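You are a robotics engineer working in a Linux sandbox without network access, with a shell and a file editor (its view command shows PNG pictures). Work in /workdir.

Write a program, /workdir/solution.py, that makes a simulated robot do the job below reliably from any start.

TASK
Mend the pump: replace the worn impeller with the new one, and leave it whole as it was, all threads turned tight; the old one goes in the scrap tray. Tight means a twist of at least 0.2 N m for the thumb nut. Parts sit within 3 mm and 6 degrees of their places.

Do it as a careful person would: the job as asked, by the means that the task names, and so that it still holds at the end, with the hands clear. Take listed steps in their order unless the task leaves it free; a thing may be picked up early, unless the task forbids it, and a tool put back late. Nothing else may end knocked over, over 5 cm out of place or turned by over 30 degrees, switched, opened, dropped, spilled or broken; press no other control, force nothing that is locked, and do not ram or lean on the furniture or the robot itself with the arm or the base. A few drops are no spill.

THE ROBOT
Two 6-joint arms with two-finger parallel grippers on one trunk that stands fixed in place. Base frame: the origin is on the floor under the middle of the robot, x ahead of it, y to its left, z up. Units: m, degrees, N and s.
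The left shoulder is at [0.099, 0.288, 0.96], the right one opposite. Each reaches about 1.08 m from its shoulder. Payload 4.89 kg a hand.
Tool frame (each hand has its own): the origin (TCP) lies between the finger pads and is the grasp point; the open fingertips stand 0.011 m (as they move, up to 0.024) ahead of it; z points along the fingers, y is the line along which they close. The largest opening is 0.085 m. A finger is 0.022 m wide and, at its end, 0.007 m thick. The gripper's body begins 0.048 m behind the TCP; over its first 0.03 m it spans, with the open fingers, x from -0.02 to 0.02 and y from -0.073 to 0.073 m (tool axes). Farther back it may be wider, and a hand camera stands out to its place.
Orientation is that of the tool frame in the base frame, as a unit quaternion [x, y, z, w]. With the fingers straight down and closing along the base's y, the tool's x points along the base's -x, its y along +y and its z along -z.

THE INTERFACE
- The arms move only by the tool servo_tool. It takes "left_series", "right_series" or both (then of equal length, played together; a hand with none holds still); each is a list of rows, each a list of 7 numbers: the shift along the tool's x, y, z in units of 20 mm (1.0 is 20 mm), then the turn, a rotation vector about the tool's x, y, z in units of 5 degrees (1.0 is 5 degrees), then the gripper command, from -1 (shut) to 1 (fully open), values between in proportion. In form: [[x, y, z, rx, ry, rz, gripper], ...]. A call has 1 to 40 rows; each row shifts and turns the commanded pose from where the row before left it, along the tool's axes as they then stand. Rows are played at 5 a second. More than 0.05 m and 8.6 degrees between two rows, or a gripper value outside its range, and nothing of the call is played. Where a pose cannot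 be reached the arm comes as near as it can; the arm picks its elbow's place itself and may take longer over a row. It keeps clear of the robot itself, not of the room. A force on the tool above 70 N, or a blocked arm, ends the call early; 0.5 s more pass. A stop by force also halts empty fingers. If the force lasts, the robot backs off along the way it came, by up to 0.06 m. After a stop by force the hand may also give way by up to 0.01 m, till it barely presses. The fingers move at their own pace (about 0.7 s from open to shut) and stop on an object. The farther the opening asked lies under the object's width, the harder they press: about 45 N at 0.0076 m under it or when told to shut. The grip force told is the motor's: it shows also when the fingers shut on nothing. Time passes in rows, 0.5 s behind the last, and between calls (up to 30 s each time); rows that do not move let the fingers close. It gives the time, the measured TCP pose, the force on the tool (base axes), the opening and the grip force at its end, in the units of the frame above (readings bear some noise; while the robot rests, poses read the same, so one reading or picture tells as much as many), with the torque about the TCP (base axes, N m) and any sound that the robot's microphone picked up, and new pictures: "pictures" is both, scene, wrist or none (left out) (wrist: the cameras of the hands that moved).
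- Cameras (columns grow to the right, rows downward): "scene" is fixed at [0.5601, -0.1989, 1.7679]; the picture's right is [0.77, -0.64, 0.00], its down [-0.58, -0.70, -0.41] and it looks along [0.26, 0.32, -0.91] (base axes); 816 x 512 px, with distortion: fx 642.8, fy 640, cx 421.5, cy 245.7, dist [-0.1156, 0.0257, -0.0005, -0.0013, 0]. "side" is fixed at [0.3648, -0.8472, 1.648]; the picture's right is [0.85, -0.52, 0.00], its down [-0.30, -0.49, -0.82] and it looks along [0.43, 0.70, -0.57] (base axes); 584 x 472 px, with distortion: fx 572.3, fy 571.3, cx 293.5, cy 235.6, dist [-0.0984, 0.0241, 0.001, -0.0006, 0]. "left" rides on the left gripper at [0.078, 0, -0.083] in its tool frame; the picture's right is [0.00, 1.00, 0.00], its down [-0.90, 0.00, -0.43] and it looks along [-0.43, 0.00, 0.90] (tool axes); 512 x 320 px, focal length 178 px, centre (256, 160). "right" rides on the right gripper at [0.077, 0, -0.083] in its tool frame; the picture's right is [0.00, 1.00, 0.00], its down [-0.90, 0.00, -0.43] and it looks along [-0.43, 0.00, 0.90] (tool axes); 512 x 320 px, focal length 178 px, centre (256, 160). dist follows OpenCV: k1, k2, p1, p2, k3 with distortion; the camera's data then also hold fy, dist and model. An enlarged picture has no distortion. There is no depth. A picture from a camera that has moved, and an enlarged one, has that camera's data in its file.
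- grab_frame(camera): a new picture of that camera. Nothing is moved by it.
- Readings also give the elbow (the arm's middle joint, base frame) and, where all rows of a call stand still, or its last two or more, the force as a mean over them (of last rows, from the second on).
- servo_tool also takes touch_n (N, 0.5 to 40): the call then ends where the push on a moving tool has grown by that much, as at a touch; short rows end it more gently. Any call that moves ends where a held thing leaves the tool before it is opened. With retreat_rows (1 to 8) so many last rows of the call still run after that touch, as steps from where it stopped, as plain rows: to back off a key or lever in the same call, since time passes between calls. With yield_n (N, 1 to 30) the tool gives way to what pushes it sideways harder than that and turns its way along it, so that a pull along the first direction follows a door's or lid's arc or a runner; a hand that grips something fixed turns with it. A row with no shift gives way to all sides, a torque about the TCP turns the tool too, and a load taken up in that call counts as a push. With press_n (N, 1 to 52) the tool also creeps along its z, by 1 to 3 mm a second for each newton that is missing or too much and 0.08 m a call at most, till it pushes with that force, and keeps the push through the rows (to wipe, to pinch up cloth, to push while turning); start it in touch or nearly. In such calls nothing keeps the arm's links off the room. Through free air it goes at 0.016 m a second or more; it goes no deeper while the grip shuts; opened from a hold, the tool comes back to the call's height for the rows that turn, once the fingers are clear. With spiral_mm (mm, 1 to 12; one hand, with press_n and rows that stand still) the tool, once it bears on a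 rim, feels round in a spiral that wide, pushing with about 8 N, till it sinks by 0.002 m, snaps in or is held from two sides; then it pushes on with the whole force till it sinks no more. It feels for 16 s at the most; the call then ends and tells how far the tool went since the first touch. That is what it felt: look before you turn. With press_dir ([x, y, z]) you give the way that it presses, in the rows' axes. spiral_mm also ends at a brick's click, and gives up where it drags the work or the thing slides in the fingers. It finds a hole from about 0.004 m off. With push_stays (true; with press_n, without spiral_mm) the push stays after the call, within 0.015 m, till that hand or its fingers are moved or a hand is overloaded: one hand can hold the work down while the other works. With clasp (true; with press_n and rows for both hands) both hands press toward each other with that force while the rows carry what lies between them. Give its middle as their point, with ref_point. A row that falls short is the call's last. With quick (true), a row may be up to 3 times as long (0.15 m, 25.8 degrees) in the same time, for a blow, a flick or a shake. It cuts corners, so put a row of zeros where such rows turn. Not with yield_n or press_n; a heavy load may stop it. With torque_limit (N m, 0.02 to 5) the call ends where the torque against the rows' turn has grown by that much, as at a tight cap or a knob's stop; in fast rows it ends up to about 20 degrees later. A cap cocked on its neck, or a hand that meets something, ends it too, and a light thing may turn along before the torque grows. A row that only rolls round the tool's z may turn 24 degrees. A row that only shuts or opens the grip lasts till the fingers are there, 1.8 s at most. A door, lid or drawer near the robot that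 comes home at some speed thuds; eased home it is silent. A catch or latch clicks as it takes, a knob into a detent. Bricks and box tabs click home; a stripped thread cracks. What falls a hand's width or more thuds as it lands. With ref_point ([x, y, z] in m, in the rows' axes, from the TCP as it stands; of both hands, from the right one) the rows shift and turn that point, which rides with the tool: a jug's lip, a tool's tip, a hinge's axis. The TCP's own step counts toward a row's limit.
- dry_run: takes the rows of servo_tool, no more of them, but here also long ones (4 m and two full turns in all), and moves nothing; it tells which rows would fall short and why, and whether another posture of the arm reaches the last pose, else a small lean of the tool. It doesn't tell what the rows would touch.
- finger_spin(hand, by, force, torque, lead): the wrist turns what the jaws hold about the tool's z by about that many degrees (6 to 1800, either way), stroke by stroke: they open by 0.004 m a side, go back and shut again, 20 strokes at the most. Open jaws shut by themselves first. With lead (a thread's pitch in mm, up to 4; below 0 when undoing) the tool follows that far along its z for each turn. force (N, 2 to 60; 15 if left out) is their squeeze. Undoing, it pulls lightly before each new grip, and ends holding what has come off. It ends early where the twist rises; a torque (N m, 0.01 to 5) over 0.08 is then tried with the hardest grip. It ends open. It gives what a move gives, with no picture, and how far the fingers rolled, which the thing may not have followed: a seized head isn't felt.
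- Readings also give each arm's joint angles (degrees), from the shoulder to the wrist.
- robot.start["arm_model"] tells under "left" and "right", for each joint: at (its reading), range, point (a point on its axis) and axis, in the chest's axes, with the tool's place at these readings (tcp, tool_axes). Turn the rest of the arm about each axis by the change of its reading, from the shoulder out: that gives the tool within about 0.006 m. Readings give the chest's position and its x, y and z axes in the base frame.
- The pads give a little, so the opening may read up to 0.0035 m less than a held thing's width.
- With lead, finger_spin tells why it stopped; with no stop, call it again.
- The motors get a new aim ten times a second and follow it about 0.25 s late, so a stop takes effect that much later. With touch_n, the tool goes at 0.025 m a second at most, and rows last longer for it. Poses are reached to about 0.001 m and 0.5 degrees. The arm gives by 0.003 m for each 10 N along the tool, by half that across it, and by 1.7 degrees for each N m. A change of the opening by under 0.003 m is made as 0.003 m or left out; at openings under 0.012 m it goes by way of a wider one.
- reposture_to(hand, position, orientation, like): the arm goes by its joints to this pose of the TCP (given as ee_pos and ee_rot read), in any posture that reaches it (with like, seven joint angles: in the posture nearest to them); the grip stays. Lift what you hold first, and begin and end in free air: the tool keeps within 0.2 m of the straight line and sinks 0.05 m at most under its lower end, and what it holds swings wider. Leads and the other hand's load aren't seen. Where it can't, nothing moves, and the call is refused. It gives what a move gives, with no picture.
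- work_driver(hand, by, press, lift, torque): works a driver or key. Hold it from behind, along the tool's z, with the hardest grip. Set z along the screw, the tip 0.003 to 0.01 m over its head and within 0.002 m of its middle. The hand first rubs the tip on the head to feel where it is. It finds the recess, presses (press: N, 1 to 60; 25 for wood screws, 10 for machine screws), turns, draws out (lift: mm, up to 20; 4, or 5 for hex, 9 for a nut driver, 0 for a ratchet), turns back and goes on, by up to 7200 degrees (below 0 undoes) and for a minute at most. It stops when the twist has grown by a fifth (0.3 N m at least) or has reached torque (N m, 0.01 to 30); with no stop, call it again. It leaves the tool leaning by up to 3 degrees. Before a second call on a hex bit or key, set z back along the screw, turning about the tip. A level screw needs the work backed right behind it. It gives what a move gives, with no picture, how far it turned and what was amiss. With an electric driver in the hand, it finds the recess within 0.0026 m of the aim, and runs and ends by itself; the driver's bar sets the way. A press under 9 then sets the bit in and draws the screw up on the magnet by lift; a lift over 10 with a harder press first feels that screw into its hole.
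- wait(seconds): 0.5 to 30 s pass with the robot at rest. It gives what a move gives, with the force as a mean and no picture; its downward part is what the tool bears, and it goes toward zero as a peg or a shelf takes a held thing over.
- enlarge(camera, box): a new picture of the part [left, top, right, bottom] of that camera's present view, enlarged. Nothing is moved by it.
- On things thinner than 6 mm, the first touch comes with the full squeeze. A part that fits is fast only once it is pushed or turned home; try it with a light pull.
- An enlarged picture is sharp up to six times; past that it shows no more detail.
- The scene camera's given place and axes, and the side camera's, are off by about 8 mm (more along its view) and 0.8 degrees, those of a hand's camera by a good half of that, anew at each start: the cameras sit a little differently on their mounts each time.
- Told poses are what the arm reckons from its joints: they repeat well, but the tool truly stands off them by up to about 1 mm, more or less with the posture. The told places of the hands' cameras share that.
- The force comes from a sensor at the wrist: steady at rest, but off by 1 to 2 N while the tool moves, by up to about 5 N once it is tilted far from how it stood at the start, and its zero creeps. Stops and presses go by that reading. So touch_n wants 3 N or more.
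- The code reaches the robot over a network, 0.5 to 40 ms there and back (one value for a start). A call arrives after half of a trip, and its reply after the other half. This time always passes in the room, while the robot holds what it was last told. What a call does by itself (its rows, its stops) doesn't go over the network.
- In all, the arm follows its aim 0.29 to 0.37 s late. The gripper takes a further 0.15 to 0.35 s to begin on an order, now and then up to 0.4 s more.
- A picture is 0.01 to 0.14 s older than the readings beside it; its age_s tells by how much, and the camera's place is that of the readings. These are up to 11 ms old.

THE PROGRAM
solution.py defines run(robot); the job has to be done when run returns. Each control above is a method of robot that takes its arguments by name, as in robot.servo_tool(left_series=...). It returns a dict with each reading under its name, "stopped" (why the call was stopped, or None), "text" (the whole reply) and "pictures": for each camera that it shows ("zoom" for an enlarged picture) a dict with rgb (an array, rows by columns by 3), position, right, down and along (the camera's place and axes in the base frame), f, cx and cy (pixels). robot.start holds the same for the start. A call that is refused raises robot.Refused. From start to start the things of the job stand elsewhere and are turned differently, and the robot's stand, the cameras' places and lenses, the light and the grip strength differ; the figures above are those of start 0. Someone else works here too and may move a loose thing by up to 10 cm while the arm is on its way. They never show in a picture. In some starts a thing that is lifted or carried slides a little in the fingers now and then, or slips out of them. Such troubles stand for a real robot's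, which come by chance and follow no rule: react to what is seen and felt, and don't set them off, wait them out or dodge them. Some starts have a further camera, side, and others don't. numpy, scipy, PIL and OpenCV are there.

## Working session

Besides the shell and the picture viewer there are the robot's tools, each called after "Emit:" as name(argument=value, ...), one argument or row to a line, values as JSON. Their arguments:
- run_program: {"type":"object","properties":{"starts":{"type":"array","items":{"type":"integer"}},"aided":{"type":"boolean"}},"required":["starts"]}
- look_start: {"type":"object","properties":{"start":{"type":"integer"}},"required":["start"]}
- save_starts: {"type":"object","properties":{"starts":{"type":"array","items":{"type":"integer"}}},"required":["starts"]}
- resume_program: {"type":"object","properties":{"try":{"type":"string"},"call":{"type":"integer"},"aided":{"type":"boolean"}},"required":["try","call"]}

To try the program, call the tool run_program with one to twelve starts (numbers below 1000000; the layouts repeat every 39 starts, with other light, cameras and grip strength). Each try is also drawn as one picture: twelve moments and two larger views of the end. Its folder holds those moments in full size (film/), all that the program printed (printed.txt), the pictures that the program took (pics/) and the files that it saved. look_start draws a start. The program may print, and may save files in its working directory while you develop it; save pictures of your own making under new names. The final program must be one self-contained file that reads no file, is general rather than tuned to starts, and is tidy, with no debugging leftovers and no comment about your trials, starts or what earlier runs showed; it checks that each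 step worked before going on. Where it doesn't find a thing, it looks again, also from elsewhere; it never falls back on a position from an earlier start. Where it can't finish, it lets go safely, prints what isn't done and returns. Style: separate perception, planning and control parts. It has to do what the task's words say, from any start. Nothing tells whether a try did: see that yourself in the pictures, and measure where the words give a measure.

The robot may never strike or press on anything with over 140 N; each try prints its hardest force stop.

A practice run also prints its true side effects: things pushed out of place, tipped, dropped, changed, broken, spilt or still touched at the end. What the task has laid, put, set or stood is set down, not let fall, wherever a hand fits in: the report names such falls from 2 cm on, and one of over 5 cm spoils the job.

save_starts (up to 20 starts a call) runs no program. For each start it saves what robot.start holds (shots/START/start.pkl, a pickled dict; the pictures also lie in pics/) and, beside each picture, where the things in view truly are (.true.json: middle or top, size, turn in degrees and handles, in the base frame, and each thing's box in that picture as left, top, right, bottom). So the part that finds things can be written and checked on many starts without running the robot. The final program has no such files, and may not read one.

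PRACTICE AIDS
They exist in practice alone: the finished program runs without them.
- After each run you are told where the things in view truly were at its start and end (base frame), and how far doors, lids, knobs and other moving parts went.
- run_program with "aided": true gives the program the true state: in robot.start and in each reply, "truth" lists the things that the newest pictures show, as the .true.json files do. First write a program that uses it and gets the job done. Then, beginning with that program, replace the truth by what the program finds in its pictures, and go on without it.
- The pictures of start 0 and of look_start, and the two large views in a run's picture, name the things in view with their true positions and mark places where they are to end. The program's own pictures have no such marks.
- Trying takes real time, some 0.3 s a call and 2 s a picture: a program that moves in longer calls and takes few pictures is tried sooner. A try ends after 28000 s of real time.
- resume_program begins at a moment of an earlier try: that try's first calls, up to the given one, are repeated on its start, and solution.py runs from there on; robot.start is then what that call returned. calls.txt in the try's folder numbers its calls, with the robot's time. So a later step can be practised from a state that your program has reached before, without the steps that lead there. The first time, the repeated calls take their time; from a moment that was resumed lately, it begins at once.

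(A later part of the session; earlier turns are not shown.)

View /workdir/dev/m.png

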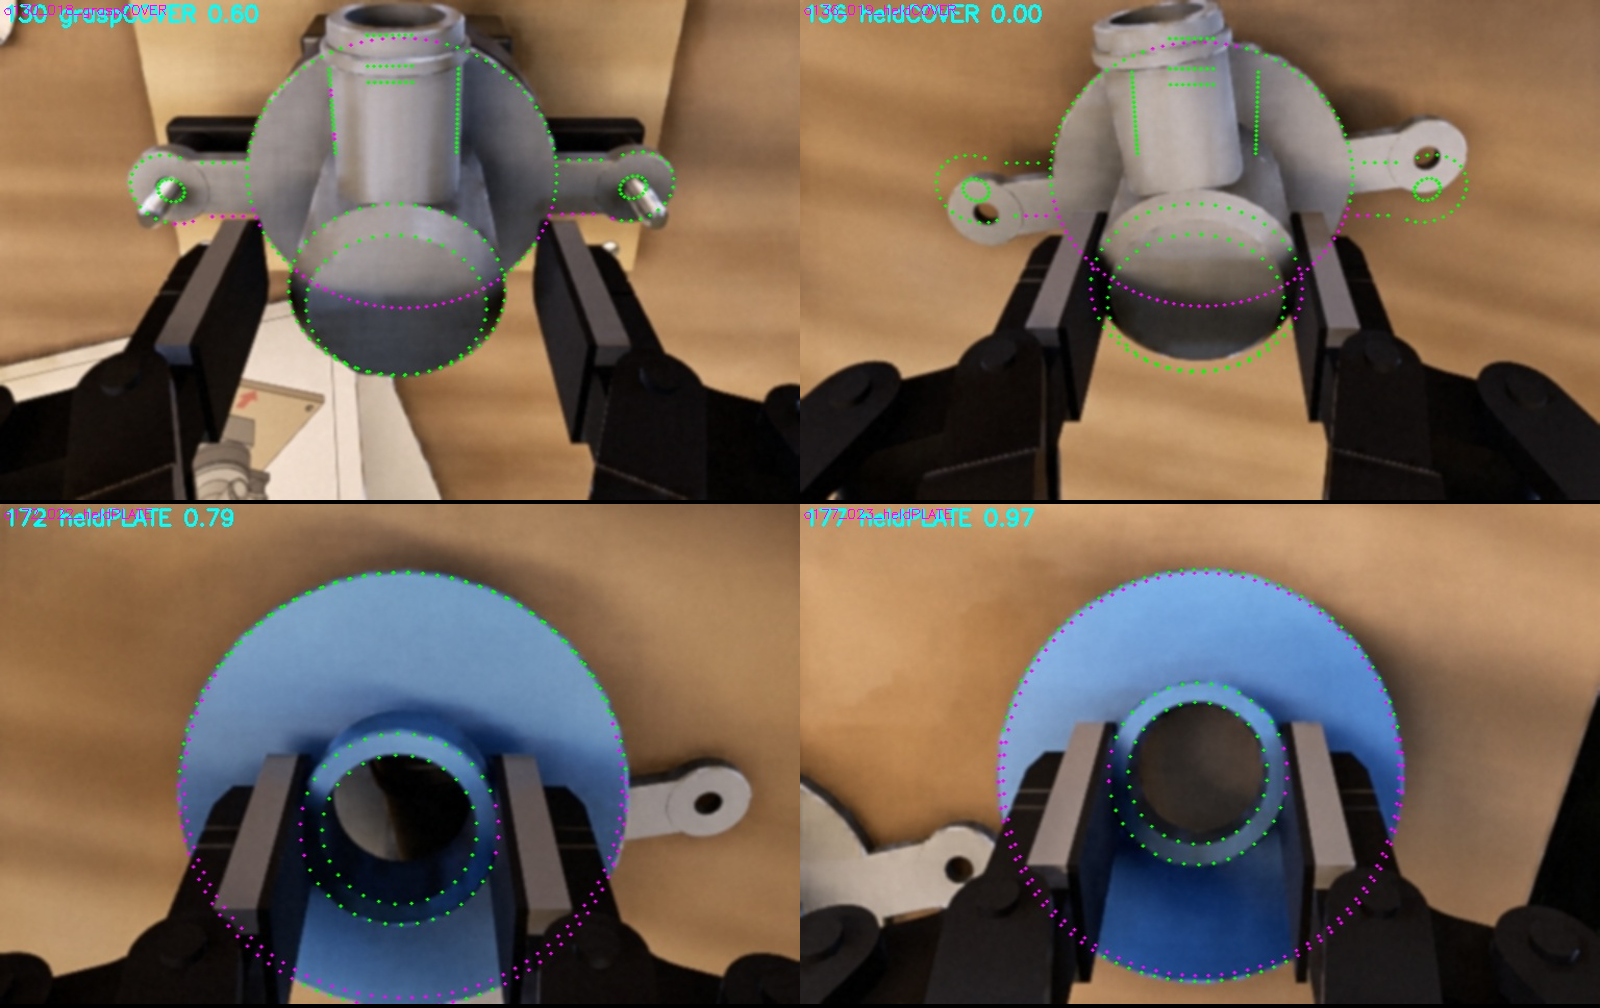

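View /workdir/runs/011_start14/film.png

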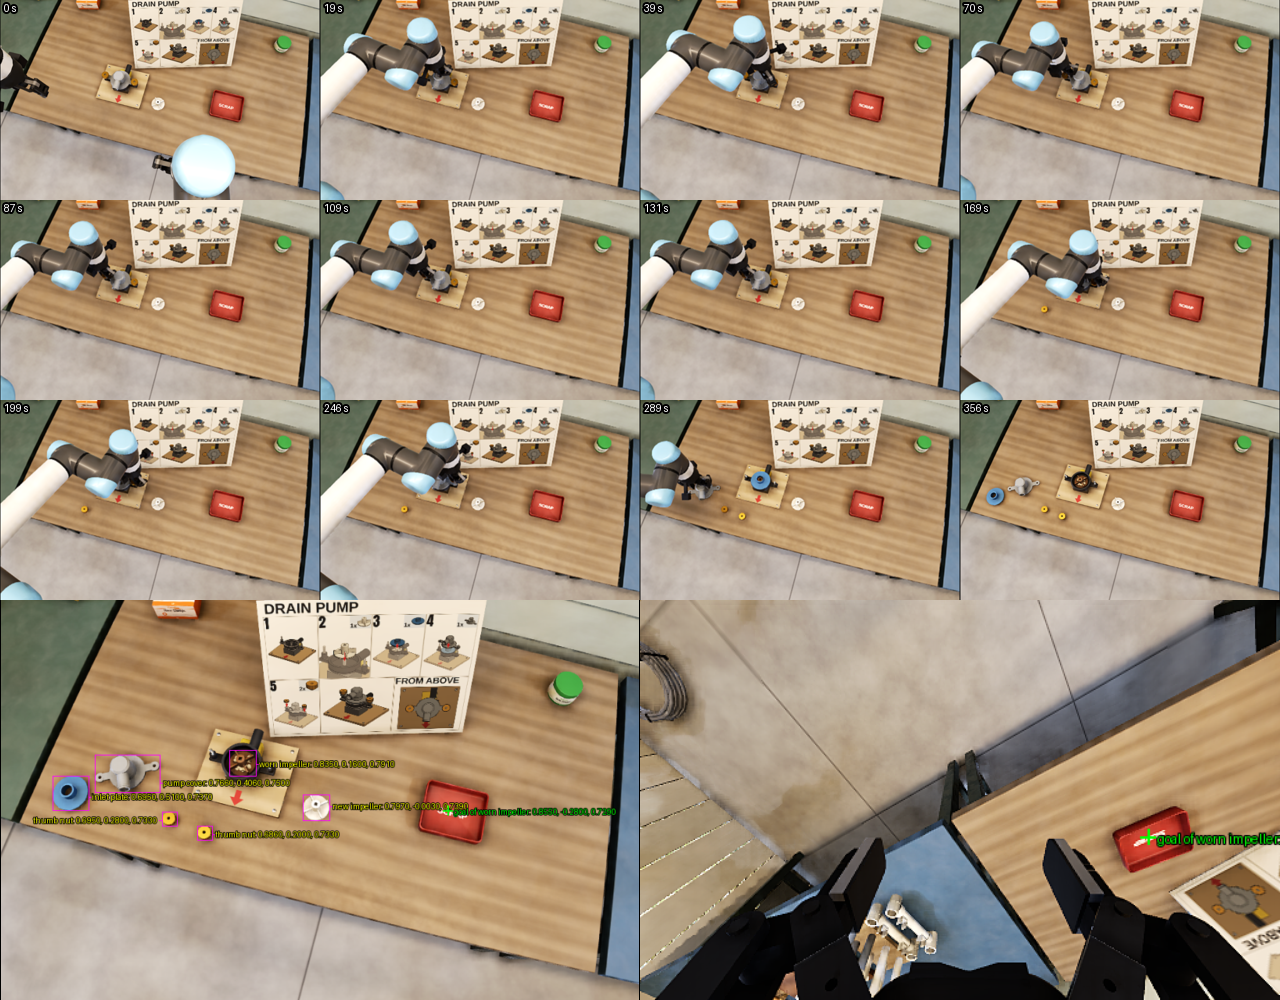

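```bash
cd /workdir; sed 's/ \*\* \(left\|right\) joints allow[^*]*//g' runs/011_start14/printed.txt | cut -c1-420 | sed -n '249,330p'
```

```text
      miss [ 0.1 -0.1 -0.5] [ 0.  0. -0.]
  #152 t308 l 10r  p[726.4 380.3 868.6] yaw14.8 lean0.5 j7 7 gap30.8 F[-0.1 -0.8 -0.5] Tz0.010 take_off>put_aside>bring_over>travel>move
      miss [ 0.6  0.2 -0.7] [ 0.1 -0.2 -0. ]
  #153 t309 l 4r  p[727.4 380.5 803.5] yaw15.1 lean2.3 j7 7 gap30.8 F[-4.6 -0.7 26.8] Tz0.130 take_off>put_aside>bring_over>travel>move
      miss [0. 0. 0.] [ 0.  0. -0.]
Setback: the left hand did not get where it should (out of reach).
  #154 t310 l 3r  p[726.7 380.8 819.9] yaw14.8 lean0.5 j7 7 gap30.4 F[-0.1 -0.3 -0.8] Tz-0.010 recover>back_off>move
      miss [0. 0. 0.] [-0.  0. -0.]
Setback: the left hand did not get where it should (out of reach).
  #155 t312 l 3r  p[726.7 380.6 850.2] yaw14.7 lean0.1 j7 7 gap30.4 F[-0.1 -0.3 -0.3] Tz-0.010 recover>back_off>move
      miss [-0.  -0.2  0.3] [-0.2  0.3 -0.1]
  #156 t313 l 3r  p[727.6 380.8 803.3] yaw15.0 lean1.6 j7 7 gap30.4 F[-3.7  1.1 25.1] Tz0.110 recover>put_aside>bring_over>travel>move
      miss [0. 0. 0.] [-0.  0.  0.]
Setback: the left hand did not get where it should (out of reach).
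  #157 t314 l 3r  p[726.2 380.7 821.4] yaw14.8 lean0.3 j7 6 gap30.4 F[-0.1 -0.5 -0.4] Tz-0.010 recover>back_off>move
      miss [0. 0. 0.] [0. 0. 0.]
Setback: the left hand did not get where it should (out of reach).
  #158 t316 l 3r  p[726.3 380.7 850.6] yaw14.8 lean0.3 j7 6 gap30.4 F[-0.1 -0.3 -0.6] Tz-0.010 recover>back_off>move
      miss [ 0.1  0.  -0.8] [ 0. -0.  0.]
  #159 t317 l 4r  p[727.4 380.9 803. ] yaw15.1 lean1.9 j7 7 gap30.4 F[-4.2 -0.9 25.6] Tz0.110 recover>put_aside>bring_over>travel>move
      miss [0. 0. 0.] [ 0. -0. -0.]
Setback: the left hand did not get where it should (out of reach).
  #160 t318 l 3r  p[725.9 381.3 820.9] yaw14.8 lean0.5 j7 7 gap30.4 F[-0.4 -0.8 -0.7] Tz-0.020 recover>back_off>move
      miss [0. 0. 0.] [ 0. -0.  0.]
Setback: the left hand did not get where it should (out of reach).
  #161 t320 l 3r  p[725.7 380.9 850.5] yaw14.8 lean0.5 j7 7 gap30.4 F[ 0.  -0.3 -0.3] Tz-0.010 recover>back_off>move
      miss [-0.2 -0.4 -0.4] [-0.  0.  0.]
  #162 t321 l 3r  p[727.7 380.7 802.7] yaw14.9 lean1.0 j7 7 gap30.4 F[-2.2 -0.1 24.5] Tz0.070 recover>put_aside>bring_over>travel>move
      miss [0. 0. 0.] [-0.  0.  0.]
Setback: the left hand did not get where it should (out of reach).
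  #163 t322 l 3r  p[726.2 380.1 820.6] yaw14.8 lean0.3 j7 7 gap30.4 F[ 0.1 -0.3 -0.5] Tz0.000 recover>back_off>move
      miss [0. 0. 0.] [-0.  0.  0.]
Setback: the left hand did not get where it should (out of reach).
Giving up, as there were too many setbacks. Not done: take off the inlet plate; put the worn impeller in the scrap tray; fit the new impeller; fit the inlet plate; fit the cover; start the first nut; screw down the second nut; screw down the first nut; tighten both nuts.
  #164 t323 l 3r  p[726.1 380.  850.7] yaw14.8 lean0.3 j7 7 gap30.4 F[-0.2 -0.5 -0.3] Tz-0.010 leave>recover>back_off>move
      miss [-0.1 -0.1  0.1] [-0. -0. -0.]
  #165 t325 l 3r  p[727.7 380.3 802.6] yaw14.9 lean1.1 j7 7 gap30.4 F[-2.9 -2.1 26.2] Tz0.030 leave>recover>put_aside>bring_over>travel>move
      miss [0. 0. 0.] [ 0. -0. -0.]
Setback: the left hand did not get where it should (out of reach).
  #166 t326 l 3r  p[726.6 380.3 820.7] yaw14.9 lean0.4 j7 7 gap30.4 F[ 0.  -0.5 -0.1] Tz-0.010 recover>back_off>move
      miss [0. 0. 0.] [ 0. -0. -0.]
Setback: the left hand did not get where it should (out of reach).
  #167 t327 l 3r  p[726.4 380.1 851.1] yaw14.9 lean0.4 j7 7 gap30.4 F[-0.1  0.  -0.3] Tz-0.010 recover>back_off>move
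      miss [-0.2 -0.2  0.4] [-0.  0. -0.]
  #168 t329 l 4r  p[726.9 380.2 801.8] yaw15.0 lean1.1 j7 7 gap30.4 F[-3.7 -1.5 23.4] Tz0.040 recover>put_aside>bring_over>travel>move
      miss [0. 0. 0.] [-0.  0. -0.]
Setback: the left hand did not get where it should (out of reach).
  #169 t330 l 3r  p[725.7 380.3 821. ] yaw14.9 lean0.4 j7 7 gap30.4 F[-0.3 -0.2 -0.2] Tz-0.010 recover>back_off>move
      miss [0. 0. 0.] [ 0. -0. -0.]
Setback: the left hand did not get where it should (out of reach).
  #170 t331 l 3r  p[726.  380.5 851.2] yaw14.9 lean0.4 j7 7 gap30.4 F[ 0.3 -0.7 -0.2] Tz-0.020 recover>back_off>move
      miss [0.3 0.2 0.2] [-0.  0. -0.]
  #171 t332 l 4r  p[727.2 380.8 800.2] yaw14.8 lean1.7 j7 7 gap30.4 F[-3.3 -1.1 19.4] Tz-0.020 recover>put_aside>bring_over>travel>move
      miss [0. 0. 0.] [ 0. -0. -0.]
  #172 enlarge {'camera': 'left', 'box': [158, 125, 342, 241]} recover>put_aside>set_down>check_hold>view_of_load>view
      truth inlet plate [0.728, 0.382, 0.777] yaw -50.0 tilt 20 foot [0.748, 0.805]
      truth pump cover [0.764, 0.406, 0.75] yaw -65.0 tilt 0 foot [0.725, 0.775]
    held PLATE at [ 0.7  0.  35.4] change [ -5.4   0.1  -0.5  -0.2 -18.1   0. ] share 0.79 (3.3s)
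  #173 t337 l 4r  p[731.4 381.3 798.9] yaw15.0 lean18.3 j7 6 gap30.0 F[-1.9 -1.1 21.6] Tz-0.010 recover>put_aside>set_down>move
      miss [ 0.2 -0.3 -0.5] [-0.4  0.3  0.1]
  #174 t338 l 14r {'touch_n': 5.0} p[731.2 381.6 799.1] yaw15.0 lean18.7 j7 5 gap30.0 F[0.8 0.6 3.6] Tz-0.020 recover>put_aside>set_down>feel STOP row 2 (left hand): touch; the commanded pose now lies on the row's line, as far along as the tool got
Setback: something is in the way of the inlet plate.
  #175 t340 l 3r  p[730.  381.2 828. ] yaw15.0 lean19.3 j7 5 gap30.0 F[-0.5  0.1 -0.5] Tz-0.010 recover>back_off>move
      miss [-1.2 -0.4 -1.1] [-0.3  0.5  0. ]
  #176 t342 l 6r  p[700.3 510.9 788.6] yaw15.0 lean18.3 j7 -4 gap30.0 F[0.1 0.  0. ] Tz-0.020 recover>put_aside>bring_over>travel>move
      miss [-0.9 -0.7 -1.4] [-0.3  0.3  0.1]
  #177 enlarge {'camera': 'left', 'box': [150, 128, 351, 254]} recover>put_aside>set_down>check_hold>view_of_load>view
      truth inlet plate [0.695, 0.509, 0.763] yaw -47.0 tilt 15 foot [0.738, 0.789]
      truth pump cover [0.766, 0.406, 0.75] yaw -63.0 tilt 0 foot [0.725, 0.775]
    held PLATE at [-4.8  0.1 34.9] change [ -4.3  -0.    0.9   0.  -15.1  -0. ] share 0.97 (3.2s)
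  #178 t346 l 3r  p[706.4 513.4 788.4] yaw14.8 lean33.3 j7 -4 gap30.0 F[-0.5 -0.1 -0.3] Tz-0.010 recover>put_aside>set_down>move
      miss [-0.3  0.3 -0.5] [-0.3  0.2 -0.1]
  #179 t348 l 11r {'touch_n': 5.0} p[706.6 513.  760.5] yaw14.8 lean33.3 j7 -4 gap30.0 F[-0.1  0.2  0.8] Tz0.020 recover>put_aside>set_down>feel STOP row 9 (left hand): touch; the commanded pose now lies on the row's line, as far along as the tool got
  #180 t350 l 1r  p[706.5 513.  760.5] yaw14.8 lean33.3 j7 -4 gap46.0 F[-0.2  0.2  0.6] Tz0.020 recover>put_aside>set_down>release>set_fingers
  #181 t351 l 3r  p[706.7 513.1 790.3] yaw14.7 lean33.1 j7 -4 gap46.0 F[-0.2  0.  -0.4] Tz-0.020 recover>put_aside>set_down>back_off>move
      miss [ 0.2  0.1 -0.2] [ 0.  -0.3 -0. ]
  #182 t352 l 1r  p[706.7 513.1 790.3] yaw14.7 lean33.1 j7 -4 gap54.7 F[-0.2  0.1 -0.4] Tz-0.010 leave>recover>set_fingers
  #183 t354 l 3r  p[706.6 513.3 820.4] yaw14.7 lean33.1 j7 -4 gap54.7 F[-0.2  0.2  0.1] Tz0.000 leave>recover>back_off>move
      miss [-0.1  0.2  0.1] [ 0. -0.  0.]
  #184 t356 l 9r  p[ 478.9  519.1 1039.4] yaw31.4 lean0.3 j7 0 gap54.7 F[0.1 0.1 0.2] Tz0.000 leave>rest>travel>move
      miss [-0.9 -0.9 -0.5] [ 0.3 -0.  -0. ]
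sim 356.1 real 611 calls 184
```

```bash
cd /workdir; for s in 3 5 9 13; do echo "=== $s"; grep -v "^  #\|miss\|truth" runs/011_start$s/printed.txt | cut -c1-170 | sed -n '12,200p' | grep -v "^Done"; done
```

```text
=== 3
    find WHOLE_PUMP guess [835.  259.5 724.3  -0.    0.   -0. ] -> [835.3 265.  725.8  -0.    0.    0.1] share 0.78 (0.2s)
    find NEW_IMPELLER guess [835.  259.5 724.3   0.    0.   -0. ] -> [830.8  20.7 724.1   0.   -0.   -1.3] share 0.80 (4.3s)
    find TRAY guess [835.  259.5 724.3   0.    0.   -0. ] -> [ 853.8 -182.3  727.9    0.    -0.   -89.9] share 0.91 (1.5s)
    find NUT guess [835.  319.5 800.3   0.    0.   -0. ] -> [834.9 319.5 800.3   0.   -0.   -0. ] share 0.92 (0.1s)
    held NUT at [ 0.   0.  29.3] change [ 0.6  0.   1.3  0.   0.4 -0. ] share 1.00 (2.4s)
    find NUT guess [835.  199.5 800.3   0.    0.   -0. ] -> [835.2 199.6 800.3  -0.   -0.   -0. ] share 0.85 (0.1s)
    held NUT at [ 0.   0.  29.3] change [ 0.4  0.   1.   0.   0.5 -0. ] share 1.00 (2.3s)
    find COVER guess [835.  259.5 795.3   0.    0.   -0. ] -> [834.8 258.8 795.4  -0.    0.    0.3] share 0.69 (1.5s)
    grasp COVER [ 0.4 -0.1  0.  -0.   0.   0.3] share 0.66
    held COVER at [-0.1  0.  51.1] change [ 0.3  0.  -0.6  0.   0.1  0.3] share 0.80 (3.8s)
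    find PLATE guess [835.  259.5 786.3   0.    0.   -0. ] -> [835.3 259.3 786.4  -0.   -0.   -0. ] share 0.77 (0.1s)
    grasp PLATE [-0.1 -0.   0.   0.  -0.  -0. ] share 0.67
    held PLATE at [ 0.3  0.  35.6] change [ 0.3 -0.  -1.4 -0.   0.2  0. ] share 0.84 (3.2s)
    find WORN_IMPELLER guess [835.  259.5 776.1   0.    0.   -0. ] -> [835.1 259.3 776.1  -0.    0.    0. ] share 0.88 (0.3s)
    find WORN_IMPELLER guess [835.1 259.3 776.1   0.    0.    0. ] -> [834.8 259.2 776.1  -0.   -0.    0. ] share 0.87 (0.3s)
    grasp WORN_IMPELLER [ 0.2  0.2  0.  -0.  -0.   0. ] share 0.79
    held WORN_IMPELLER at [-0.4  0.  41.2] change [-0.3 -0.  -0.6 -0.  -1.1  0. ] share 0.86 (3.0s)
    find WORN_IMPELLER guess [705.8 -30.8 724.3   0.    0.  -30.2] -> [705.3 -31.2 724.3  -0.    0.  -30.1] share 0.86 (0.2s)
    grasp WORN_IMPELLER [ 0.3 -0.3 -0.   0.  -0.  -0.1] share 0.84
    find TRAY guess [ 853.8 -182.3  724.3    0.     0.   -89.9] -> [ 854.5 -180.8  724.4   -0.     0.   -90. ] share 0.90 (0.4s)
    held WORN_IMPELLER at [-0.8  0.  41.1] change [ 0.  -0.5  0.1 -0.  -0.4 -0.1] share 0.79 (2.8s)
    find WORN_IMPELLER guess [ 854.7 -180.1  728.4   -0.    -0.   -90.1] -> [ 855.  -180.7  727.9    0.     0.   -90.3] share 0.87 (0.2s)
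    find TRAY guess [ 854.5 -180.8  724.4    0.     0.   -90. ] -> [ 854.1 -180.9  724.5    0.    -0.   -90.1] share 0.92 (0.4s)
    find NEW_IMPELLER guess [830.8  20.7 724.3   0.    0.   -1.3] -> [829.7  22.1 724.3  -0.   -0.   -1.7] share 0.90 (0.3s)
    grasp NEW_IMPELLER [ 0.3  0.1  0.  -0.  -0.  -0. ] share 0.86
    held NEW_IMPELLER at [ 0.3  0.  40.8] change [-0.8  0.  -0.7  0.  -1.4  0. ] share 0.86 (2.9s)
    find NEW_IMPELLER guess [835.  259.5 776.1   0.    0.    0. ] -> [835.3 259.5 776.5  -0.1   0.1   0.2] share 0.87 (0.3s)
    find PLATE guess [725.5  80.1 724.3   0.    0.  -14.7] -> [725.8  79.6 724.3  -0.   -0.  -14.7] share 0.80 (0.1s)
    grasp PLATE [ 0.6 -0.2  0.  -0.  -0.   0. ] share 0.77
    held PLATE at [-0.3  0.  35.7] change [ 0.5  0.  -1.3  0.   0.2 -0. ] share 0.82 (3.1s)
    find PLATE guess [835.  259.5 786.3  -0.    0.   -0. ] -> [834.5 259.1 787.2  -0.   -0.   -0. ] share 0.87 (0.1s)
    find COVER guess [755.  490.3 724.3   0.    0.   15.1] -> [755.4 490.2 724.4  -0.    0.   15.2] share 0.88 (1.4s)
    grasp COVER [0.3 0.  0.  0.  0.  0.3] share 0.69
    held COVER at [ 0.3  0.  50.7] change [ 0.5 -0.  -0.8 -0.1  0.2 -0.2] share 0.69 (3.5s)
    find COVER guess [835.  259.5 795.3  -0.    0.   -0. ] -> [834.8 259.2 796.1  -0.2   0.   -0.5] share 0.77 (1.1s)
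    find NUT guess [695.3 369.9 724.3   0.    0.   14.7] -> [695.1 369.5 724.3  -0.   -0.   14.7] share 0.91 (0.1s)
    grasp NUT [ 0.3  0.4 -0.   0.   0.  -0. ] share 0.92
    held NUT at [ 0.   0.  29.5] change [-0.2  0.1 -0.4  0.1  0.5 -0. ] share 0.98 (2.1s)
    find NUT guess [685.4 270.4 724.3   0.    0.   -0.2] -> [685.3 270.4 724.3   0.    0.   -0.2] share 0.91 (0.1s)
    grasp NUT [-0.  -0.3  0.  -0.   0.  -0. ] share 0.94
    held NUT at [ 0.1  0.  28.6] change [ 0.1  0.1 -0.5  0.1  0.5 -0. ] share 0.98 (2.1s)
    find NUT guess [835.  199.5 800.3  -0.    0.   -0. ] -> [834.3 199.9 801.    1.1   0.6  -0. ] share 0.97 (0.1s)
    check_seated NUT [-0.  -0.  -0.2  0.3 -0.3  0. ] share 0.92
    find NUT guess [835.  319.5 802.1   0.    0.   -0. ] -> [834.2 319.2 802.6   0.    0.   -0. ] share 0.92 (0.1s)
    find NUT guess [835.  319.5 800.3  -0.    0.   -0. ] -> [833.1 319.3 803.6   0.3   1.5  -0. ] share 0.88 (0.1s)
    check_seated NUT [-0.   0.   0.9  0.7 -0.5 -0. ] share 0.79
    find NUT guess [835.  319.5 800.3   0.    0.   -0. ] -> [835.4 319.3 800.3   0.    0.   -0. ] share 0.86 (0.1s)
    find NUT guess [835.  319.5 800.3  -0.    0.   -0. ] -> [833.3 319.3 803.    0.2   1.3  -0. ] share 0.97 (0.0s)
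    check_seated NUT [-0.  -0.   0.4  0.6 -0.6 -0. ] share 0.82
    find NUT guess [835.  199.5 800.3   0.    0.   -0. ] -> [834.7 199.4 800.3   0.    0.   -0. ] share 0.86 (0.1s)
    find NUT guess [835.  199.5 800.3  -0.    0.   -0. ] -> [834.1 199.7 801.2   0.7   0.6  -0. ] share 0.86 (0.1s)
    check_seated NUT [-0.  -0.  -0.3  0.2 -0.3 -0. ] share 0.88
sim 758.3 real 1179 calls 397
=== 5
    find WHOLE_PUMP guess [834.9 109.9 724.4   0.    0.    0.2] -> [846.  114.3 733.1   0.   -0.    0. ] share 0.78 (0.2s)
    find NEW_IMPELLER guess [834.9 109.9 724.4   0.    0.    0.2] -> [791.6 242.5 724.2   0.   -0.   38.7] share 0.80 (4.2s)
    find TRAY guess [834.9 109.9 724.4   0.    0.    0.2] -> [ 879.2 -106.7  723.8    0.     0.   -40. ] share 0.70 (1.4s)
    find NUT guess [834.7 169.9 800.4   0.    0.    0.2] -> [834.7 170.2 800.4   0.    0.    0.2] share 0.89 (0.1s)
    held NUT at [ 0.   0.  29.3] change [ 0.7  0.1  0.9  0.   0.8 -0. ] share 0.95 (2.3s)
    find NUT guess [835.1  49.9 800.4   0.    0.    0.2] -> [834.7  50.2 800.4  -0.    0.    0.2] share 0.86 (0.1s)
    held NUT at [ 0.   0.  29.3] change [ 0.4  0.1  1.2  0.   0.8 -0. ] share 0.98 (2.4s)
    find COVER guess [834.9 109.9 795.4   0.    0.    0.2] -> [834.5 109.5 795.5   0.    0.    0.6] share 0.66 (1.5s)
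    grasp COVER [ 0.  -0.1  0.  -0.   0.  -0.5] share 0.60
    held COVER at [ 0.7  0.  52. ] change [-0.1  0.1 -0.8  0.  -0.4  0.5] share 0.68 (3.7s)
    find PLATE guess [834.9 109.9 786.4   0.    0.    0.2] -> [835.2 110.  786.5  -0.    0.    0.2] share 0.79 (0.1s)
    grasp PLATE [ 0.3 -0.3  0.  -0.  -0.  -0. ] share 0.69
    held PLATE at [ 0.6  0.  35.5] change [ 0.5  0.2 -0.7 -0.   0.4 -0. ] share 0.78 (3.2s)
    find WORN_IMPELLER guess [834.9 109.9 776.2   0.    0.    0.2] -> [834.9 110.1 776.2  -0.    0.    0.2] share 0.83 (0.3s)
    find WORN_IMPELLER guess [834.9 110.1 776.2   0.    0.    0.2] -> [835.  110.1 776.2  -0.    0.    0.2] share 0.84 (0.3s)
    grasp WORN_IMPELLER [ 0.  -0.3  0.  -0.  -0.  -0. ] share 0.78
    held WORN_IMPELLER at [-0.4  0.  42. ] change [ 0.2  0.  -0.1  0.  -0.1  0. ] share 0.82 (3.1s)
    find WORN_IMPELLER guess [714.9 -49.8 724.4   0.    0.  -30. ] -> [714.9 -50.1 724.4   0.   -0.  -30. ] share 0.85 (0.2s)
    grasp WORN_IMPELLER [-0.2 -0.1 -0.   0.  -0.  -0.1] share 0.81
    find TRAY guess [ 879.2 -106.7  724.4    0.     0.   -40. ] -> [ 883.  -111.   724.4   -0.    -0.   -39.6] share 0.97 (0.4s)
    held WORN_IMPELLER at [-0.2  0.  41.2] change [ 0.2 -1.2  0.1  0.  -0.   0.1] share 0.80 (2.9s)
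    find WORN_IMPELLER guess [ 883.1 -110.7  728.4    0.     0.   -75.1] -> [ 883.2 -110.8  728.3    0.    -0.   -75. ] share 0.86 (0.2s)
    find TRAY guess [ 883.  -111.   724.4    0.     0.   -39.6] -> [ 882.8 -110.6  724.5   -0.    -0.   -39.6] share 0.92 (0.4s)
    find NEW_IMPELLER guess [791.6 242.5 724.4   0.    0.   38.7] -> [792.1 242.  724.4   0.   -0.   38.8] share 0.78 (0.2s)
    grasp NEW_IMPELLER [-0.1 -0.   0.   0.  -0.  -0.2] share 0.87
    held NEW_IMPELLER at [ 0.4  0.  41.2] change [ 0.1  0.1 -0.5  0.  -0.3  0. ] share 0.72 (2.7s)
    find NEW_IMPELLER guess [834.9 109.9 776.2   0.    0.   90.2] -> [836.4 109.8 774.2  -0.2  -0.1  90.7] share 0.84 (0.3s)
    find PLATE guess [695.1 450.1 724.4   0.    0.   30. ] -> [695.7 450.3 724.5   0.    0.   30. ] share 0.75 (0.1s)
    grasp PLATE [ 0.3 -0.  -0.  -0.   0.  -0. ] share 0.71
    held PLATE at [-0.4  0.  35.3] change [ 0.6  0.  -0.7 -0.   0.3  0. ] share 0.78 (3.0s)
    find PLATE guess [834.9 109.9 786.4   0.    0.    0.2] -> [834.5 110.  787.1   0.1   0.3   0.2] share 0.83 (0.1s)
    find COVER guess [805.7 399.5 724.4   0.    0.   15. ] -> [805.3 399.3 724.5  -0.    0.   14.9] share 0.82 (1.4s)
    grasp COVER [ 0.2 -0.1  0.   0.   0.   0.1] share 0.64
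    held COVER at [ 0.7  0.  51.1] change [ 0.5  0.1 -0.6 -0.1  0.2 -0.1] share 0.70 (3.4s)
    find COVER guess [834.9 109.9 795.4   0.    0.    0.2] -> [835.1 109.8 796.   -0.1   0.1   0.2] share 0.71 (1.1s)
    find NUT guess [705.1 239.7 724.4   0.    0.   -0. ] -> [704.8 239.4 724.4  -0.    0.   -0. ] share 0.89 (0.1s)
    grasp NUT [ 0.5  0.2 -0.   0.   0.   0. ] share 0.94
    held NUT at [ 0.2  0.  29.6] change [-0.   0.1 -0.1 -0.   0.7  0. ] share 0.95 (2.2s)
    find NUT guess [704.5 319.6 724.4   0.    0.   -0.2] -> [704.7 319.6 724.4  -0.   -0.   -0.2] share 0.91 (0.1s)
    grasp NUT [-0.  -0.2 -0.   0.   0.   0. ] share 0.97
    held NUT at [ 0.2  0.  29.2] change [ 0.5 -0.  -0.  -0.   0.6  0. ] share 0.95 (2.1s)
    find NUT guess [835.1  49.9 800.4   0.    0.    0.2] -> [832.9  50.9 804.3   0.7  -1.3   0.2] share 0.88 (0.0s)
    check_seated NUT [-0.   0.  -0.9 -0.3 -0.4 -0. ] share 0.77
    find NUT guess [834.7 169.9 802.2   0.    0.    0.2] -> [834.7 170.1 802.1   0.    0.    0.2] share 0.86 (0.1s)
    find NUT guess [834.7 169.9 800.4   0.    0.    0.2] -> [834.3 170.5 801.9   1.6   0.9   0.2] share 0.94 (0.1s)
    check_seated NUT [-0.   0.   0.9 -0.1  0.3  0. ] share 0.86
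    find NUT guess [834.7 169.9 800.4   0.    0.    0.2] -> [835.2 170.  800.4   0.   -0.    0.2] share 0.83 (0.1s)
    find NUT guess [834.7 169.9 800.4   0.    0.    0.2] -> [833.7 169.9 803.8  -1.4  -1.6   0.2] share 0.91 (0.1s)
    check_seated NUT [-0.   0.   0.6 -0.2  0.2  0. ] share 0.82
    find NUT guess [835.1  49.9 800.4   0.    0.    0.2] -> [834.5  50.1 800.4  -0.    0.    0.2] share 0.88 (0.1s)
    find NUT guess [835.1  49.9 800.4   0.    0.    0.2] -> [834.3  49.6 800.5  -1.1   1.    0.2] share 0.85 (0.1s)
    check_seated NUT [-0.  -0.  -0.9  0.3 -0.4 -0. ] share 0.82
sim 765.4 real 1215 calls 399
=== 9
    find WHOLE_PUMP guess [885.3 260.  725.   -0.   -0.    0. ] -> [887.9 255.4 727.5   0.   -0.   -0.4] share 0.79 (0.2s)
    find NEW_IMPELLER guess [885.3 260.  725.    0.    0.    0. ] -> [897.   19.5 725.6  -0.   -0.   37.5] share 0.83 (4.3s)
    find TRAY guess [885.3 260.  725.    0.    0.    0. ] -> [ 905.4 -180.3  725.3    0.     0.   -89.7] share 0.78 (1.5s)
    find NUT guess [885.2 320.  801.    0.    0.    0. ] -> [885.4 320.1 801.    0.    0.    0. ] share 0.94 (0.1s)
    held NUT at [-0.   0.  29.3] change [ 0.2 -0.   1.1 -0.   0.8  0. ] share 1.00 (2.2s)
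    find NUT guess [885.3 200.  801.    0.    0.    0. ] -> [885.4 200.3 801.   -0.    0.    0. ] share 0.86 (0.1s)
    held NUT at [ 0.   0.  29.3] change [ 0.1 -0.1  1.2 -0.   0.8  0. ] share 0.98 (2.2s)
    find COVER guess [885.2 260.  796.    0.    0.    0. ] -> [885.  259.4 796.1   0.    0.    0.3] share 0.63 (1.3s)
    grasp COVER [-0.  -0.   0.   0.   0.   0.1] share 0.55
    held COVER at [ 0.1  0.  51.2] change [ 0.1 -0.1 -0.6 -0.1 -0.1  0.2] share 0.74 (3.6s)
    find PLATE guess [885.2 260.  787.    0.    0.    0. ] -> [885.5 260.  787.1  -0.    0.    0. ] share 0.72 (0.1s)
    grasp PLATE [ 0.4 -0.   0.  -0.  -0.  -0. ] share 0.59
Setback: the inlet plate slipped out of the fingers.
Looking for the inlet plate.
    find PLATE guess [776.   79.8 725.    0.    0.  -14.8] -> [773.8  80.1 726.5  -0.   -0.  -14.8] share 1.00 (0.3s)
    find PLATE guess [773.8  80.1 725.    0.    0.  -14.8] -> [774.8  80.  725.1  -0.    0.  -14.8] share 0.73 (0.1s)
    grasp PLATE [ 0.6 -0.1 -0.  -0.   0.   0. ] share 0.67
    held PLATE at [ 0.  0. 35.] change [ 0.6 -0.1 -1.3  0.   0.4  0. ] share 0.78 (3.2s)
    find WORN_IMPELLER guess [885.2 260.  776.8   0.    0.    0. ] -> [885.5 259.9 776.8  -0.   -0.    0. ] share 0.85 (0.2s)
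    find WORN_IMPELLER guess [885.5 259.9 776.8   0.    0.    0. ] -> [885.3 260.  776.8  -0.   -0.    0. ] share 0.84 (0.3s)
    grasp WORN_IMPELLER [ 0.  -0.1  0.  -0.  -0.  -0. ] share 0.75
    held WORN_IMPELLER at [-0.2  0.  41.4] change [-0.3 -0.2 -0.2  0.  -0.8 -0.3] share 0.80 (2.9s)
    find WORN_IMPELLER guess [755.3 -30.1 725.    0.    0.  -30. ] -> [755.1 -29.9 725.   -0.   -0.  -39.7] share 0.88 (0.2s)
    grasp WORN_IMPELLER [-0.2  0.1  0.  -0.  -0.  -0. ] share 0.88
    find TRAY guess [ 905.4 -180.3  725.     0.     0.   -89.7] -> [ 905.7 -179.9  725.1   -0.    -0.   -89.2] share 0.92 (0.4s)
    held WORN_IMPELLER at [ 0.   0.  41.7] change [ 0.9 -0.7 -1.2 -0.  -0.4 -0.4] share 0.81 (2.8s)
    find WORN_IMPELLER guess [ 905.9 -180.1  729.1   -0.    -0.   -90. ] -> [ 906.  -180.2  729.4    0.    -0.   -90.3] share 0.89 (0.3s)
    find TRAY guess [ 905.7 -179.9  725.1    0.     0.   -89.2] -> [ 904.  -180.   725.2    0.    -0.   -90. ] share 0.94 (0.4s)
    find NEW_IMPELLER guess [897.   19.5 725.    0.    0.   37.5] -> [896.8  20.5 725.1  -0.   -0.   38.3] share 0.79 (0.3s)
    grasp NEW_IMPELLER [-0.1 -0.1  0.  -0.  -0.   0. ] share 0.78
    held NEW_IMPELLER at [ 3.7  0.  42.3] change [-0.4 -0.1 -0.7  0.  -1.3 -0.1] share 0.83 (2.8s)
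    find NEW_IMPELLER guess [765.8 -30.8 725.    0.    0.   59.9] -> [766.1 -30.7 725.1  -0.   -0.   59.9] share 0.82 (0.2s)
    grasp NEW_IMPELLER [-0.1  0.2  0.  -0.  -0.  -0. ] share 0.85
    held NEW_IMPELLER at [-0.1  0.  41.2] change [ 0.2 -0.1 -1.3 -0.  -1.5 -0.1] share 0.78 (2.8s)
    find NEW_IMPELLER guess [885.2 260.  776.8   0.    0.   90. ] -> [885.5 260.2 777.   -0.2   0.   90. ] share 0.82 (0.3s)
    find PLATE guess [775.2  79.9 725.    0.    0.  -14.8] -> [775.9  79.7 725.1  -0.    0.  -14.8] share 0.70 (0.1s)
    grasp PLATE [ 0.1 -0.3 -0.  -0.   0.  -0. ] share 0.67
    held PLATE at [ 0.2  0.  35.8] change [ 0.8 -0.  -1.2  0.   0.5 -0. ] share 0.76 (3.1s)
    find PLATE guess [885.2 260.  787.   -0.   -0.    0. ] -> [884.8 260.1 788.2  -0.2   0.3   0. ] share 0.82 (0.1s)
    find COVER guess [806.  489.8 725.    0.    0.   14.8] -> [806.  489.8 725.1  -0.    0.   14.8] share 0.84 (1.4s)
    grasp COVER [ 0.1  0.2  0.  -0.   0.  -0. ] share 0.66
    held COVER at [ 0.2  0.  51.4] change [ 0.4 -0.1 -1.  -0.   0.2 -0. ] share 0.69 (3.5s)
    find COVER guess [885.2 260.  796.   -0.   -0.    0. ] -> [885.2 260.2 796.6  -0.1   0.2   0.1] share 0.67 (1.1s)
    find NUT guess [745.1 370.  725.    0.    0.   -0.1] -> [745.  369.8 725.    0.    0.   -0.1] share 0.88 (0.1s)
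    grasp NUT [-0.3 -0.1 -0.  -0.   0.   0. ] share 0.95
    held NUT at [ 0.2  0.  29.6] change [ 0.2 -0.1  0.  -0.   0.7  0. ] share 0.93 (2.2s)
    find NUT guess [735.6 270.4 725.    0.    0.    0.1] -> [734.8 270.3 725.    0.    0.    0.1] share 0.85 (0.1s)
    grasp NUT [ 0.3 -0.1 -0.  -0.   0.   0. ] share 0.94
    held NUT at [-0.6  0.  29.2] change [-0.1  0.1 -0.4  0.   0.8 -0. ] share 0.94 (2.1s)
    find NUT guess [885.3 200.  801.   -0.   -0.    0. ] -> [884.2 200.1 801.7   0.1   1.5   0. ] share 0.91 (0.1s)
    check_seated NUT [-0.  -0.  -0.8 -0.1  0.2 -0. ] share 0.88
    find NUT guess [885.2 320.  802.8   0.    0.    0. ] -> [885.3 320.1 801.9   0.    0.    0. ] share 0.88 (0.1s)
    find NUT guess [885.2 320.  801.   -0.   -0.    0. ] -> [884.7 320.7 803.    2.7  -1.8   0. ] share 0.92 (0.0s)
    check_seated NUT [-0.   0.   0.4  0.   0.3  0. ] share 0.83
    find NUT guess [885.2 320.  801.    0.    0.    0. ] -> [885.5 319.9 801.   -0.   -0.    0. ] share 0.83 (0.1s)
    find NUT guess [885.2 320.  801.   -0.   -0.    0. ] -> [883.7 320.1 802.9   0.2   2.    0. ] share 0.92 (0.1s)
    check_seated NUT [-0.   0.  -0.1 -0.2  0.4 -0. ] share 0.88
    find NUT guess [885.3 200.  801.    0.    0.    0. ] -> [885.1 199.9 801.   -0.    0.    0. ] share 0.86 (0.1s)
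    find NUT guess [885.3 200.  801.   -0.   -0.    0. ] -> [884.3 199.6 801.7  -0.9   1.    0. ] share 0.91 (0.1s)
    check_seated NUT [-0.  -0.  -0.7  0.4  0.  -0. ] share 0.89
sim 755.3 real 1197 calls 423
=== 13
    find WHOLE_PUMP guess [835.1 160.4 724.6   0.    0.   -0. ] -> [839.2 158.2 716.2   0.    0.    0.2] share 0.79 (0.2s)
    find NEW_IMPELLER guess [835.1 160.4 724.6   0.    0.   -0. ] -> [739.5  30.7 724.9   0.   -0.    6.2] share 0.78 (4.3s)
    find TRAY guess [835.1 160.4 724.6   0.    0.   -0. ] -> [906.2 -57.3 725.4   0.   -0.  -53.6] share 0.78 (1.5s)
    find NUT guess [835.1 220.4 800.6   0.    0.   -0. ] -> [835.  220.4 800.6   0.    0.   -0. ] share 0.83 (0.1s)
    held NUT at [ 0.   0.  29.3] change [ 0.1  0.   1.2  0.   0.9 -0. ] share 0.98 (2.2s)
    find NUT guess [835.1 100.4 800.6   0.    0.   -0. ] -> [835.1 100.4 800.6  -0.    0.   -0. ] share 0.85 (0.1s)
    held NUT at [ 0.   0.  29.3] change [ 0.1 -0.   1.1  0.   0.7 -0. ] share 1.00 (2.2s)
    find COVER guess [835.1 160.4 795.6   0.    0.   -0. ] -> [835.  159.7 795.7  -0.    0.    0.3] share 0.65 (1.3s)
    grasp COVER [-0.1 -0.1  0.  -0.  -0.  -0.7] share 0.61
    held COVER at [ 0.5  0.  50.6] change [ 0.2  0.1 -0.5 -0.   0.1  0.1] share 0.74 (3.6s)
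    find PLATE guess [835.1 160.4 786.6   0.    0.   -0. ] -> [835.2 160.3 786.7  -0.    0.   -0. ] share 0.73 (0.1s)
    grasp PLATE [ 0.9 -0.4  0.   0.   0.  -0. ] share 0.64
    held PLATE at [-0.3  0.  35.9] change [ 0.2  0.1 -1.3 -0.   0.5  0. ] share 0.77 (3.1s)
    find WORN_IMPELLER guess [835.1 160.4 776.4   0.    0.   -0. ] -> [835.3 160.5 776.4  -0.   -0.   -0. ] share 0.82 (0.3s)
    find WORN_IMPELLER guess [835.3 160.5 776.4   0.    0.   -0. ] -> [835.2 160.2 776.3  -0.    0.   -0. ] share 0.86 (0.3s)
    grasp WORN_IMPELLER [ 0. -0.  0. -0. -0. -0.] share 0.79
    held WORN_IMPELLER at [-0.5  0.  41.8] change [-0.3 -0.3  0.4  0.2  1.5  0.5] share 0.83 (3.0s)
    find WORN_IMPELLER guess [715.2 -70.1 724.6   0.    0.  -30. ] -> [714.  -69.4 724.6   0.   -0.  -29.4] share 0.93 (0.2s)
    grasp WORN_IMPELLER [-0.   0.1 -0.   0.  -0.   0. ] share 0.86
    find TRAY guess [906.2 -57.3 724.6   0.    0.  -53.6] -> [907.4 -56.9 724.6  -0.   -0.  -53.5] share 0.95 (0.4s)
    held WORN_IMPELLER at [ 4.4  0.  42.9] change [-0.5  0.3  0.5  0.  -0.2  0. ] share 0.74 (2.9s)
    find WORN_IMPELLER guess [907.9 -57.  728.6   0.    0.  -74.8] -> [907.7 -57.1 728.    0.    0.  -74.6] share 0.89 (0.2s)
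    find TRAY guess [907.4 -56.9 724.6   0.    0.  -53.5] -> [906.9 -57.1 724.6  -0.    0.  -53.5] share 0.94 (0.4s)
    find NEW_IMPELLER guess [739.5  30.7 724.6   0.    0.    6.2] -> [739.8  31.2 724.6  -0.   -0.    6. ] share 0.77 (0.2s)
    grasp NEW_IMPELLER [ 0.  -0.   0.   0.   0.  -0.1] share 0.81
    held NEW_IMPELLER at [-0.5  0.  41.4] change [ 0.1 -0.2 -1.5 -0.  -1.5  0. ] share 0.78 (2.9s)
    find NEW_IMPELLER guess [835.1 160.4 776.4   0.    0.   90. ] -> [835.4 160.6 776.7  -0.1   0.1  90. ] share 0.81 (0.3s)
    find PLATE guess [875.8 349.2 724.6   0.    0.   15. ] -> [876.3 349.5 724.7   0.   -0.   15. ] share 0.78 (0.1s)
    grasp PLATE [ 0.1 -0.1 -0.  -0.   0.   0. ] share 0.62
    held PLATE at [ 0.2  0.  36.1] change [ 0.6 -0.1 -1.1  0.   0.4  0. ] share 0.68 (3.0s)
    find PLATE guess [835.1 160.4 786.6   0.    0.   -0. ] -> [834.5 160.8 787.6   0.    0.4  -0. ] share 0.80 (0.1s)
    find COVER guess [755.9 399.7 724.6   0.    0.   15. ] -> [756.1 400.1 724.7   0.    0.   15. ] share 0.87 (1.3s)
    grasp COVER [ 0.2 -0.1  0.   0.   0.  -0. ] share 0.63
    held COVER at [ 0.9  0.  51.2] change [ 0.3  0.1 -0.9  0.   0.  -0.2] share 0.66 (3.3s)
    find COVER guess [835.1 160.4 795.6   0.    0.   -0. ] -> [834.7 160.6 796.3   0.    0.2  -0.5] share 0.72 (1.0s)
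    find NUT guess [695.  279.4 724.6   0.    0.    0.1] -> [695.2 279.4 724.6   0.    0.    0.1] share 0.80 (0.1s)
    grasp NUT [-0.2  0.1 -0.   0.   0.   0. ] share 0.94
    held NUT at [-0.3  0.  29.1] change [ 0.3  0.  -0.4 -0.   0.7  0. ] share 0.94 (2.3s)
    find NUT guess [685.1 200.5 724.6   0.    0.  -14.9] -> [685.  200.6 724.6   0.    0.  -14.9] share 0.91 (0.1s)
    grasp NUT [ 0.  -0.1  0.  -0.   0.  -0. ] share 0.94
    held NUT at [-0.4  0.  29.2] change [ 0.8  0.  -0.1  0.   0.8 -0. ] share 0.98 (2.1s)
    find NUT guess [835.1 100.4 800.6   0.    0.   -0. ] -> [834.7 100.2 800.4  -0.7   0.4  -0. ] share 0.86 (0.0s)
    check_seated NUT [-0.  -0.  -0.7  0.  -0.2 -0. ] share 0.80
    find NUT guess [835.1 220.4 802.4   0.    0.   -0. ] -> [832.9 220.7 805.7   0.   -0.   -0. ] share 0.83 (0.1s)
    find NUT guess [835.1 220.4 800.6   0.    0.   -0. ] -> [833.2 220.6 803.7   0.2   2.1  -0. ] share 0.86 (0.1s)
    check_seated NUT [ 0.   0.   0.5 -0.1 -0.1 -0. ] share 0.82
    find NUT guess [835.1 220.4 800.6   0.    0.   -0. ] -> [835.3 220.5 800.6   0.   -0.   -0. ] share 0.77 (0.1s)
    find NUT guess [835.1 220.4 800.6   0.    0.   -0. ] -> [833.7 221.  802.9   1.5   1.6  -0. ] share 0.88 (0.0s)
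    check_seated NUT [-0.  -0.   0.1  0.   0.1  0. ] share 0.85
    find NUT guess [835.1 100.4 800.6   0.    0.   -0. ] -> [834.9 100.4 800.6  -0.    0.   -0. ] share 0.82 (0.1s)
    find NUT guess [835.1 100.4 800.6   0.    0.   -0. ] -> [834.7 100.5 801.4  -0.3   0.9  -0. ] share 0.91 (0.0s)
    check_seated NUT [-0.  -0.   0.2 -0.5  0.4 -0. ] share 0.88
sim 736.6 real 1164 calls 396
```

```bash
cd /workdir; sed 's/ \*\* \(left\|right\) joints allow[^*]*//g' runs/011_start9/printed.txt | cut -c1-420 | grep -B14 -A14 "Setback"; cat runs/011_start9/calls.txt | sed -n '150,165p'; ls runs/011_start9 | grep -v "pkl\|jpg"
```

```text
  #146 t292 l 2r  p[886.6 260.  843.4] yaw-0.1 lean0.2 j7 2 gap46.5 F[-0.3 -0.2  0.6] Tz0.020 take_off>take>grasp>reach_down>settle>move
      miss [ 1.1  0.  -0.1] [ 0.   0.2 -0.2]
  #147 t293 l 2r  p[885.5 260.2 843.5] yaw-0.1 lean0.2 j7 2 gap46.5 F[ 0.2 -0.3  0.5] Tz0.010 take_off>take>grasp>reach_down>settle>move
      miss [-0.   0.2 -0. ] [ 0.   0.2 -0.2]
  #148 t295 l 6r {'touch_n': 5.0} p[885.4 260.5 822.7] yaw0.5 lean0.4 j7 2 gap46.5 F[ 0.3 -0.3  1. ] Tz0.020 take_off>take>grasp>reach_down>feel
  #149 enlarge {'camera': 'left', 'box': [172, 134, 343, 241]} take_off>take>grasp>view
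    grasp PLATE [ 0.4 -0.   0.  -0.  -0.  -0. ] share 0.59
  #150 t296 l 1r  p[885.4 260.4 823. ] yaw0.5 lean0.4 j7 2 gap30.0 F[ 0.3 -0.5  1.2] Tz0.010 take_off>take>grasp>shut_on>set_fingers
  #151 t298 l 5r {'touch_n': 15} p[885.4 260.4 847.6] yaw0.5 lean0.4 j7 2 gap30.0 F[-0.4  0.  -0.3] Tz-0.020 take_off>take>grasp>lift>feel
  #152 t299 l 2r  p[885.4 260.5 869.4] yaw0.5 lean0.4 j7 2 gap30.0 F[ 0.4 -0.1  0.2] Tz0.000 take_off>put_aside>bring_over>travel>move
      miss [-0.   0.1  0. ] [-0. -0.  0.]
  #153 t302 l 9r  p[776.   80.3 869.3] yaw-14.4 lean0.4 j7 1 gap30.0 F[-0.3  0.7 -0.5] Tz0.010 take_off>put_aside>bring_over>travel>move
      miss [ 0.9  0.1 -0.1] [-0.   0.2  0.2]
  #154 t303 l 4r  p[776.   80.1 790.4] yaw-14.4 lean0.5 j7 1 gap0.0 F[-0.2 -0.1  0.9] Tz0.020 take_off>put_aside>bring_over>travel>move STOP row 4 (left hand): the held thing left the tool
Setback: the inlet plate slipped out of the fingers.
  #155 t304 l 1r  p[776.   80.  790.5] yaw-14.4 lean0.5 j7 1 gap9.9 F[0.3 0.4 0.6] Tz0.010 recover>set_fingers
  #156 t305 l 4r  p[776.1  80.4 820.1] yaw-14.4 lean0.5 j7 1 gap9.9 F[-0.3 -0.1  0. ] Tz-0.020 recover>back_off>move
      miss [ 0.1  0.4 -0.4] [ 0. -0. -0.]
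Looking for the inlet plate.
  #157 t307 l 4r  p[775.5  79.9 935.5] yaw-15.5 lean0.3 j7 0 gap9.9 F[-0.5 -0.2  0.2] Tz0.000 take_off>take>approach>seek>travel>move
      miss [-0.5  0.1  0.5] [ 0.2 -0.1  0.2]
  #158 grab_frame {'camera': 'left'} take_off>take>approach>seek>view
      truth inlet plate [0.774, 0.08, 0.737] yaw -104.0 tilt 0 foot [0.725, 0.75]
    find PLATE guess [776.   79.8 725.    0.    0.  -14.8] -> [773.8  80.1 726.5  -0.   -0.  -14.8] share 1.00 (0.3s)
  #159 t308 l 1r  p[775.5  79.9 935.2] yaw-15.5 lean0.2 j7 0 gap45.9 F[-0.1  0.1  0. ] Tz-0.010 take_off>take>approach>set_fingers
  #160 t310 l 4r  p[773.8  80.2 820.4] yaw-15.1 lean0.2 j7 1 gap45.9 F[-0.4 -0.4  0.3] Tz0.000 take_off>take>approach>travel>move
      miss [0.  0.1 0.2] [ 0.1  0.1 -0.3]
  #161 enlarge {'camera': 'left', 'box': [182, 110, 334, 204]} take_off>take>approach>sight>view
    find PLATE guess [773.8  80.1 725.    0.    0.  -14.8] -> [774.8  80.  725.1  -0.    0.  -14.8] share 0.73 (0.1s)
150 296.4 s servo_tool
151 298.1 s servo_tool
152 299.1 s servo_tool
153 301.5 s servo_tool
154 302.7 s servo_tool
155 303.9 s servo_tool
156 305.3 s servo_tool
157 306.7 s servo_tool
158 306.8 s grab_frame
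159 308.5 s servo_tool
160 309.9 s servo_tool
161 309.9 s enlarge
162 311.5 s servo_tool
163 313.3 s servo_tool
164 313.3 s enlarge
165 315.0 s servo_tool
calls.txt
film
film.png
pics
printed.txt
solution.py
```

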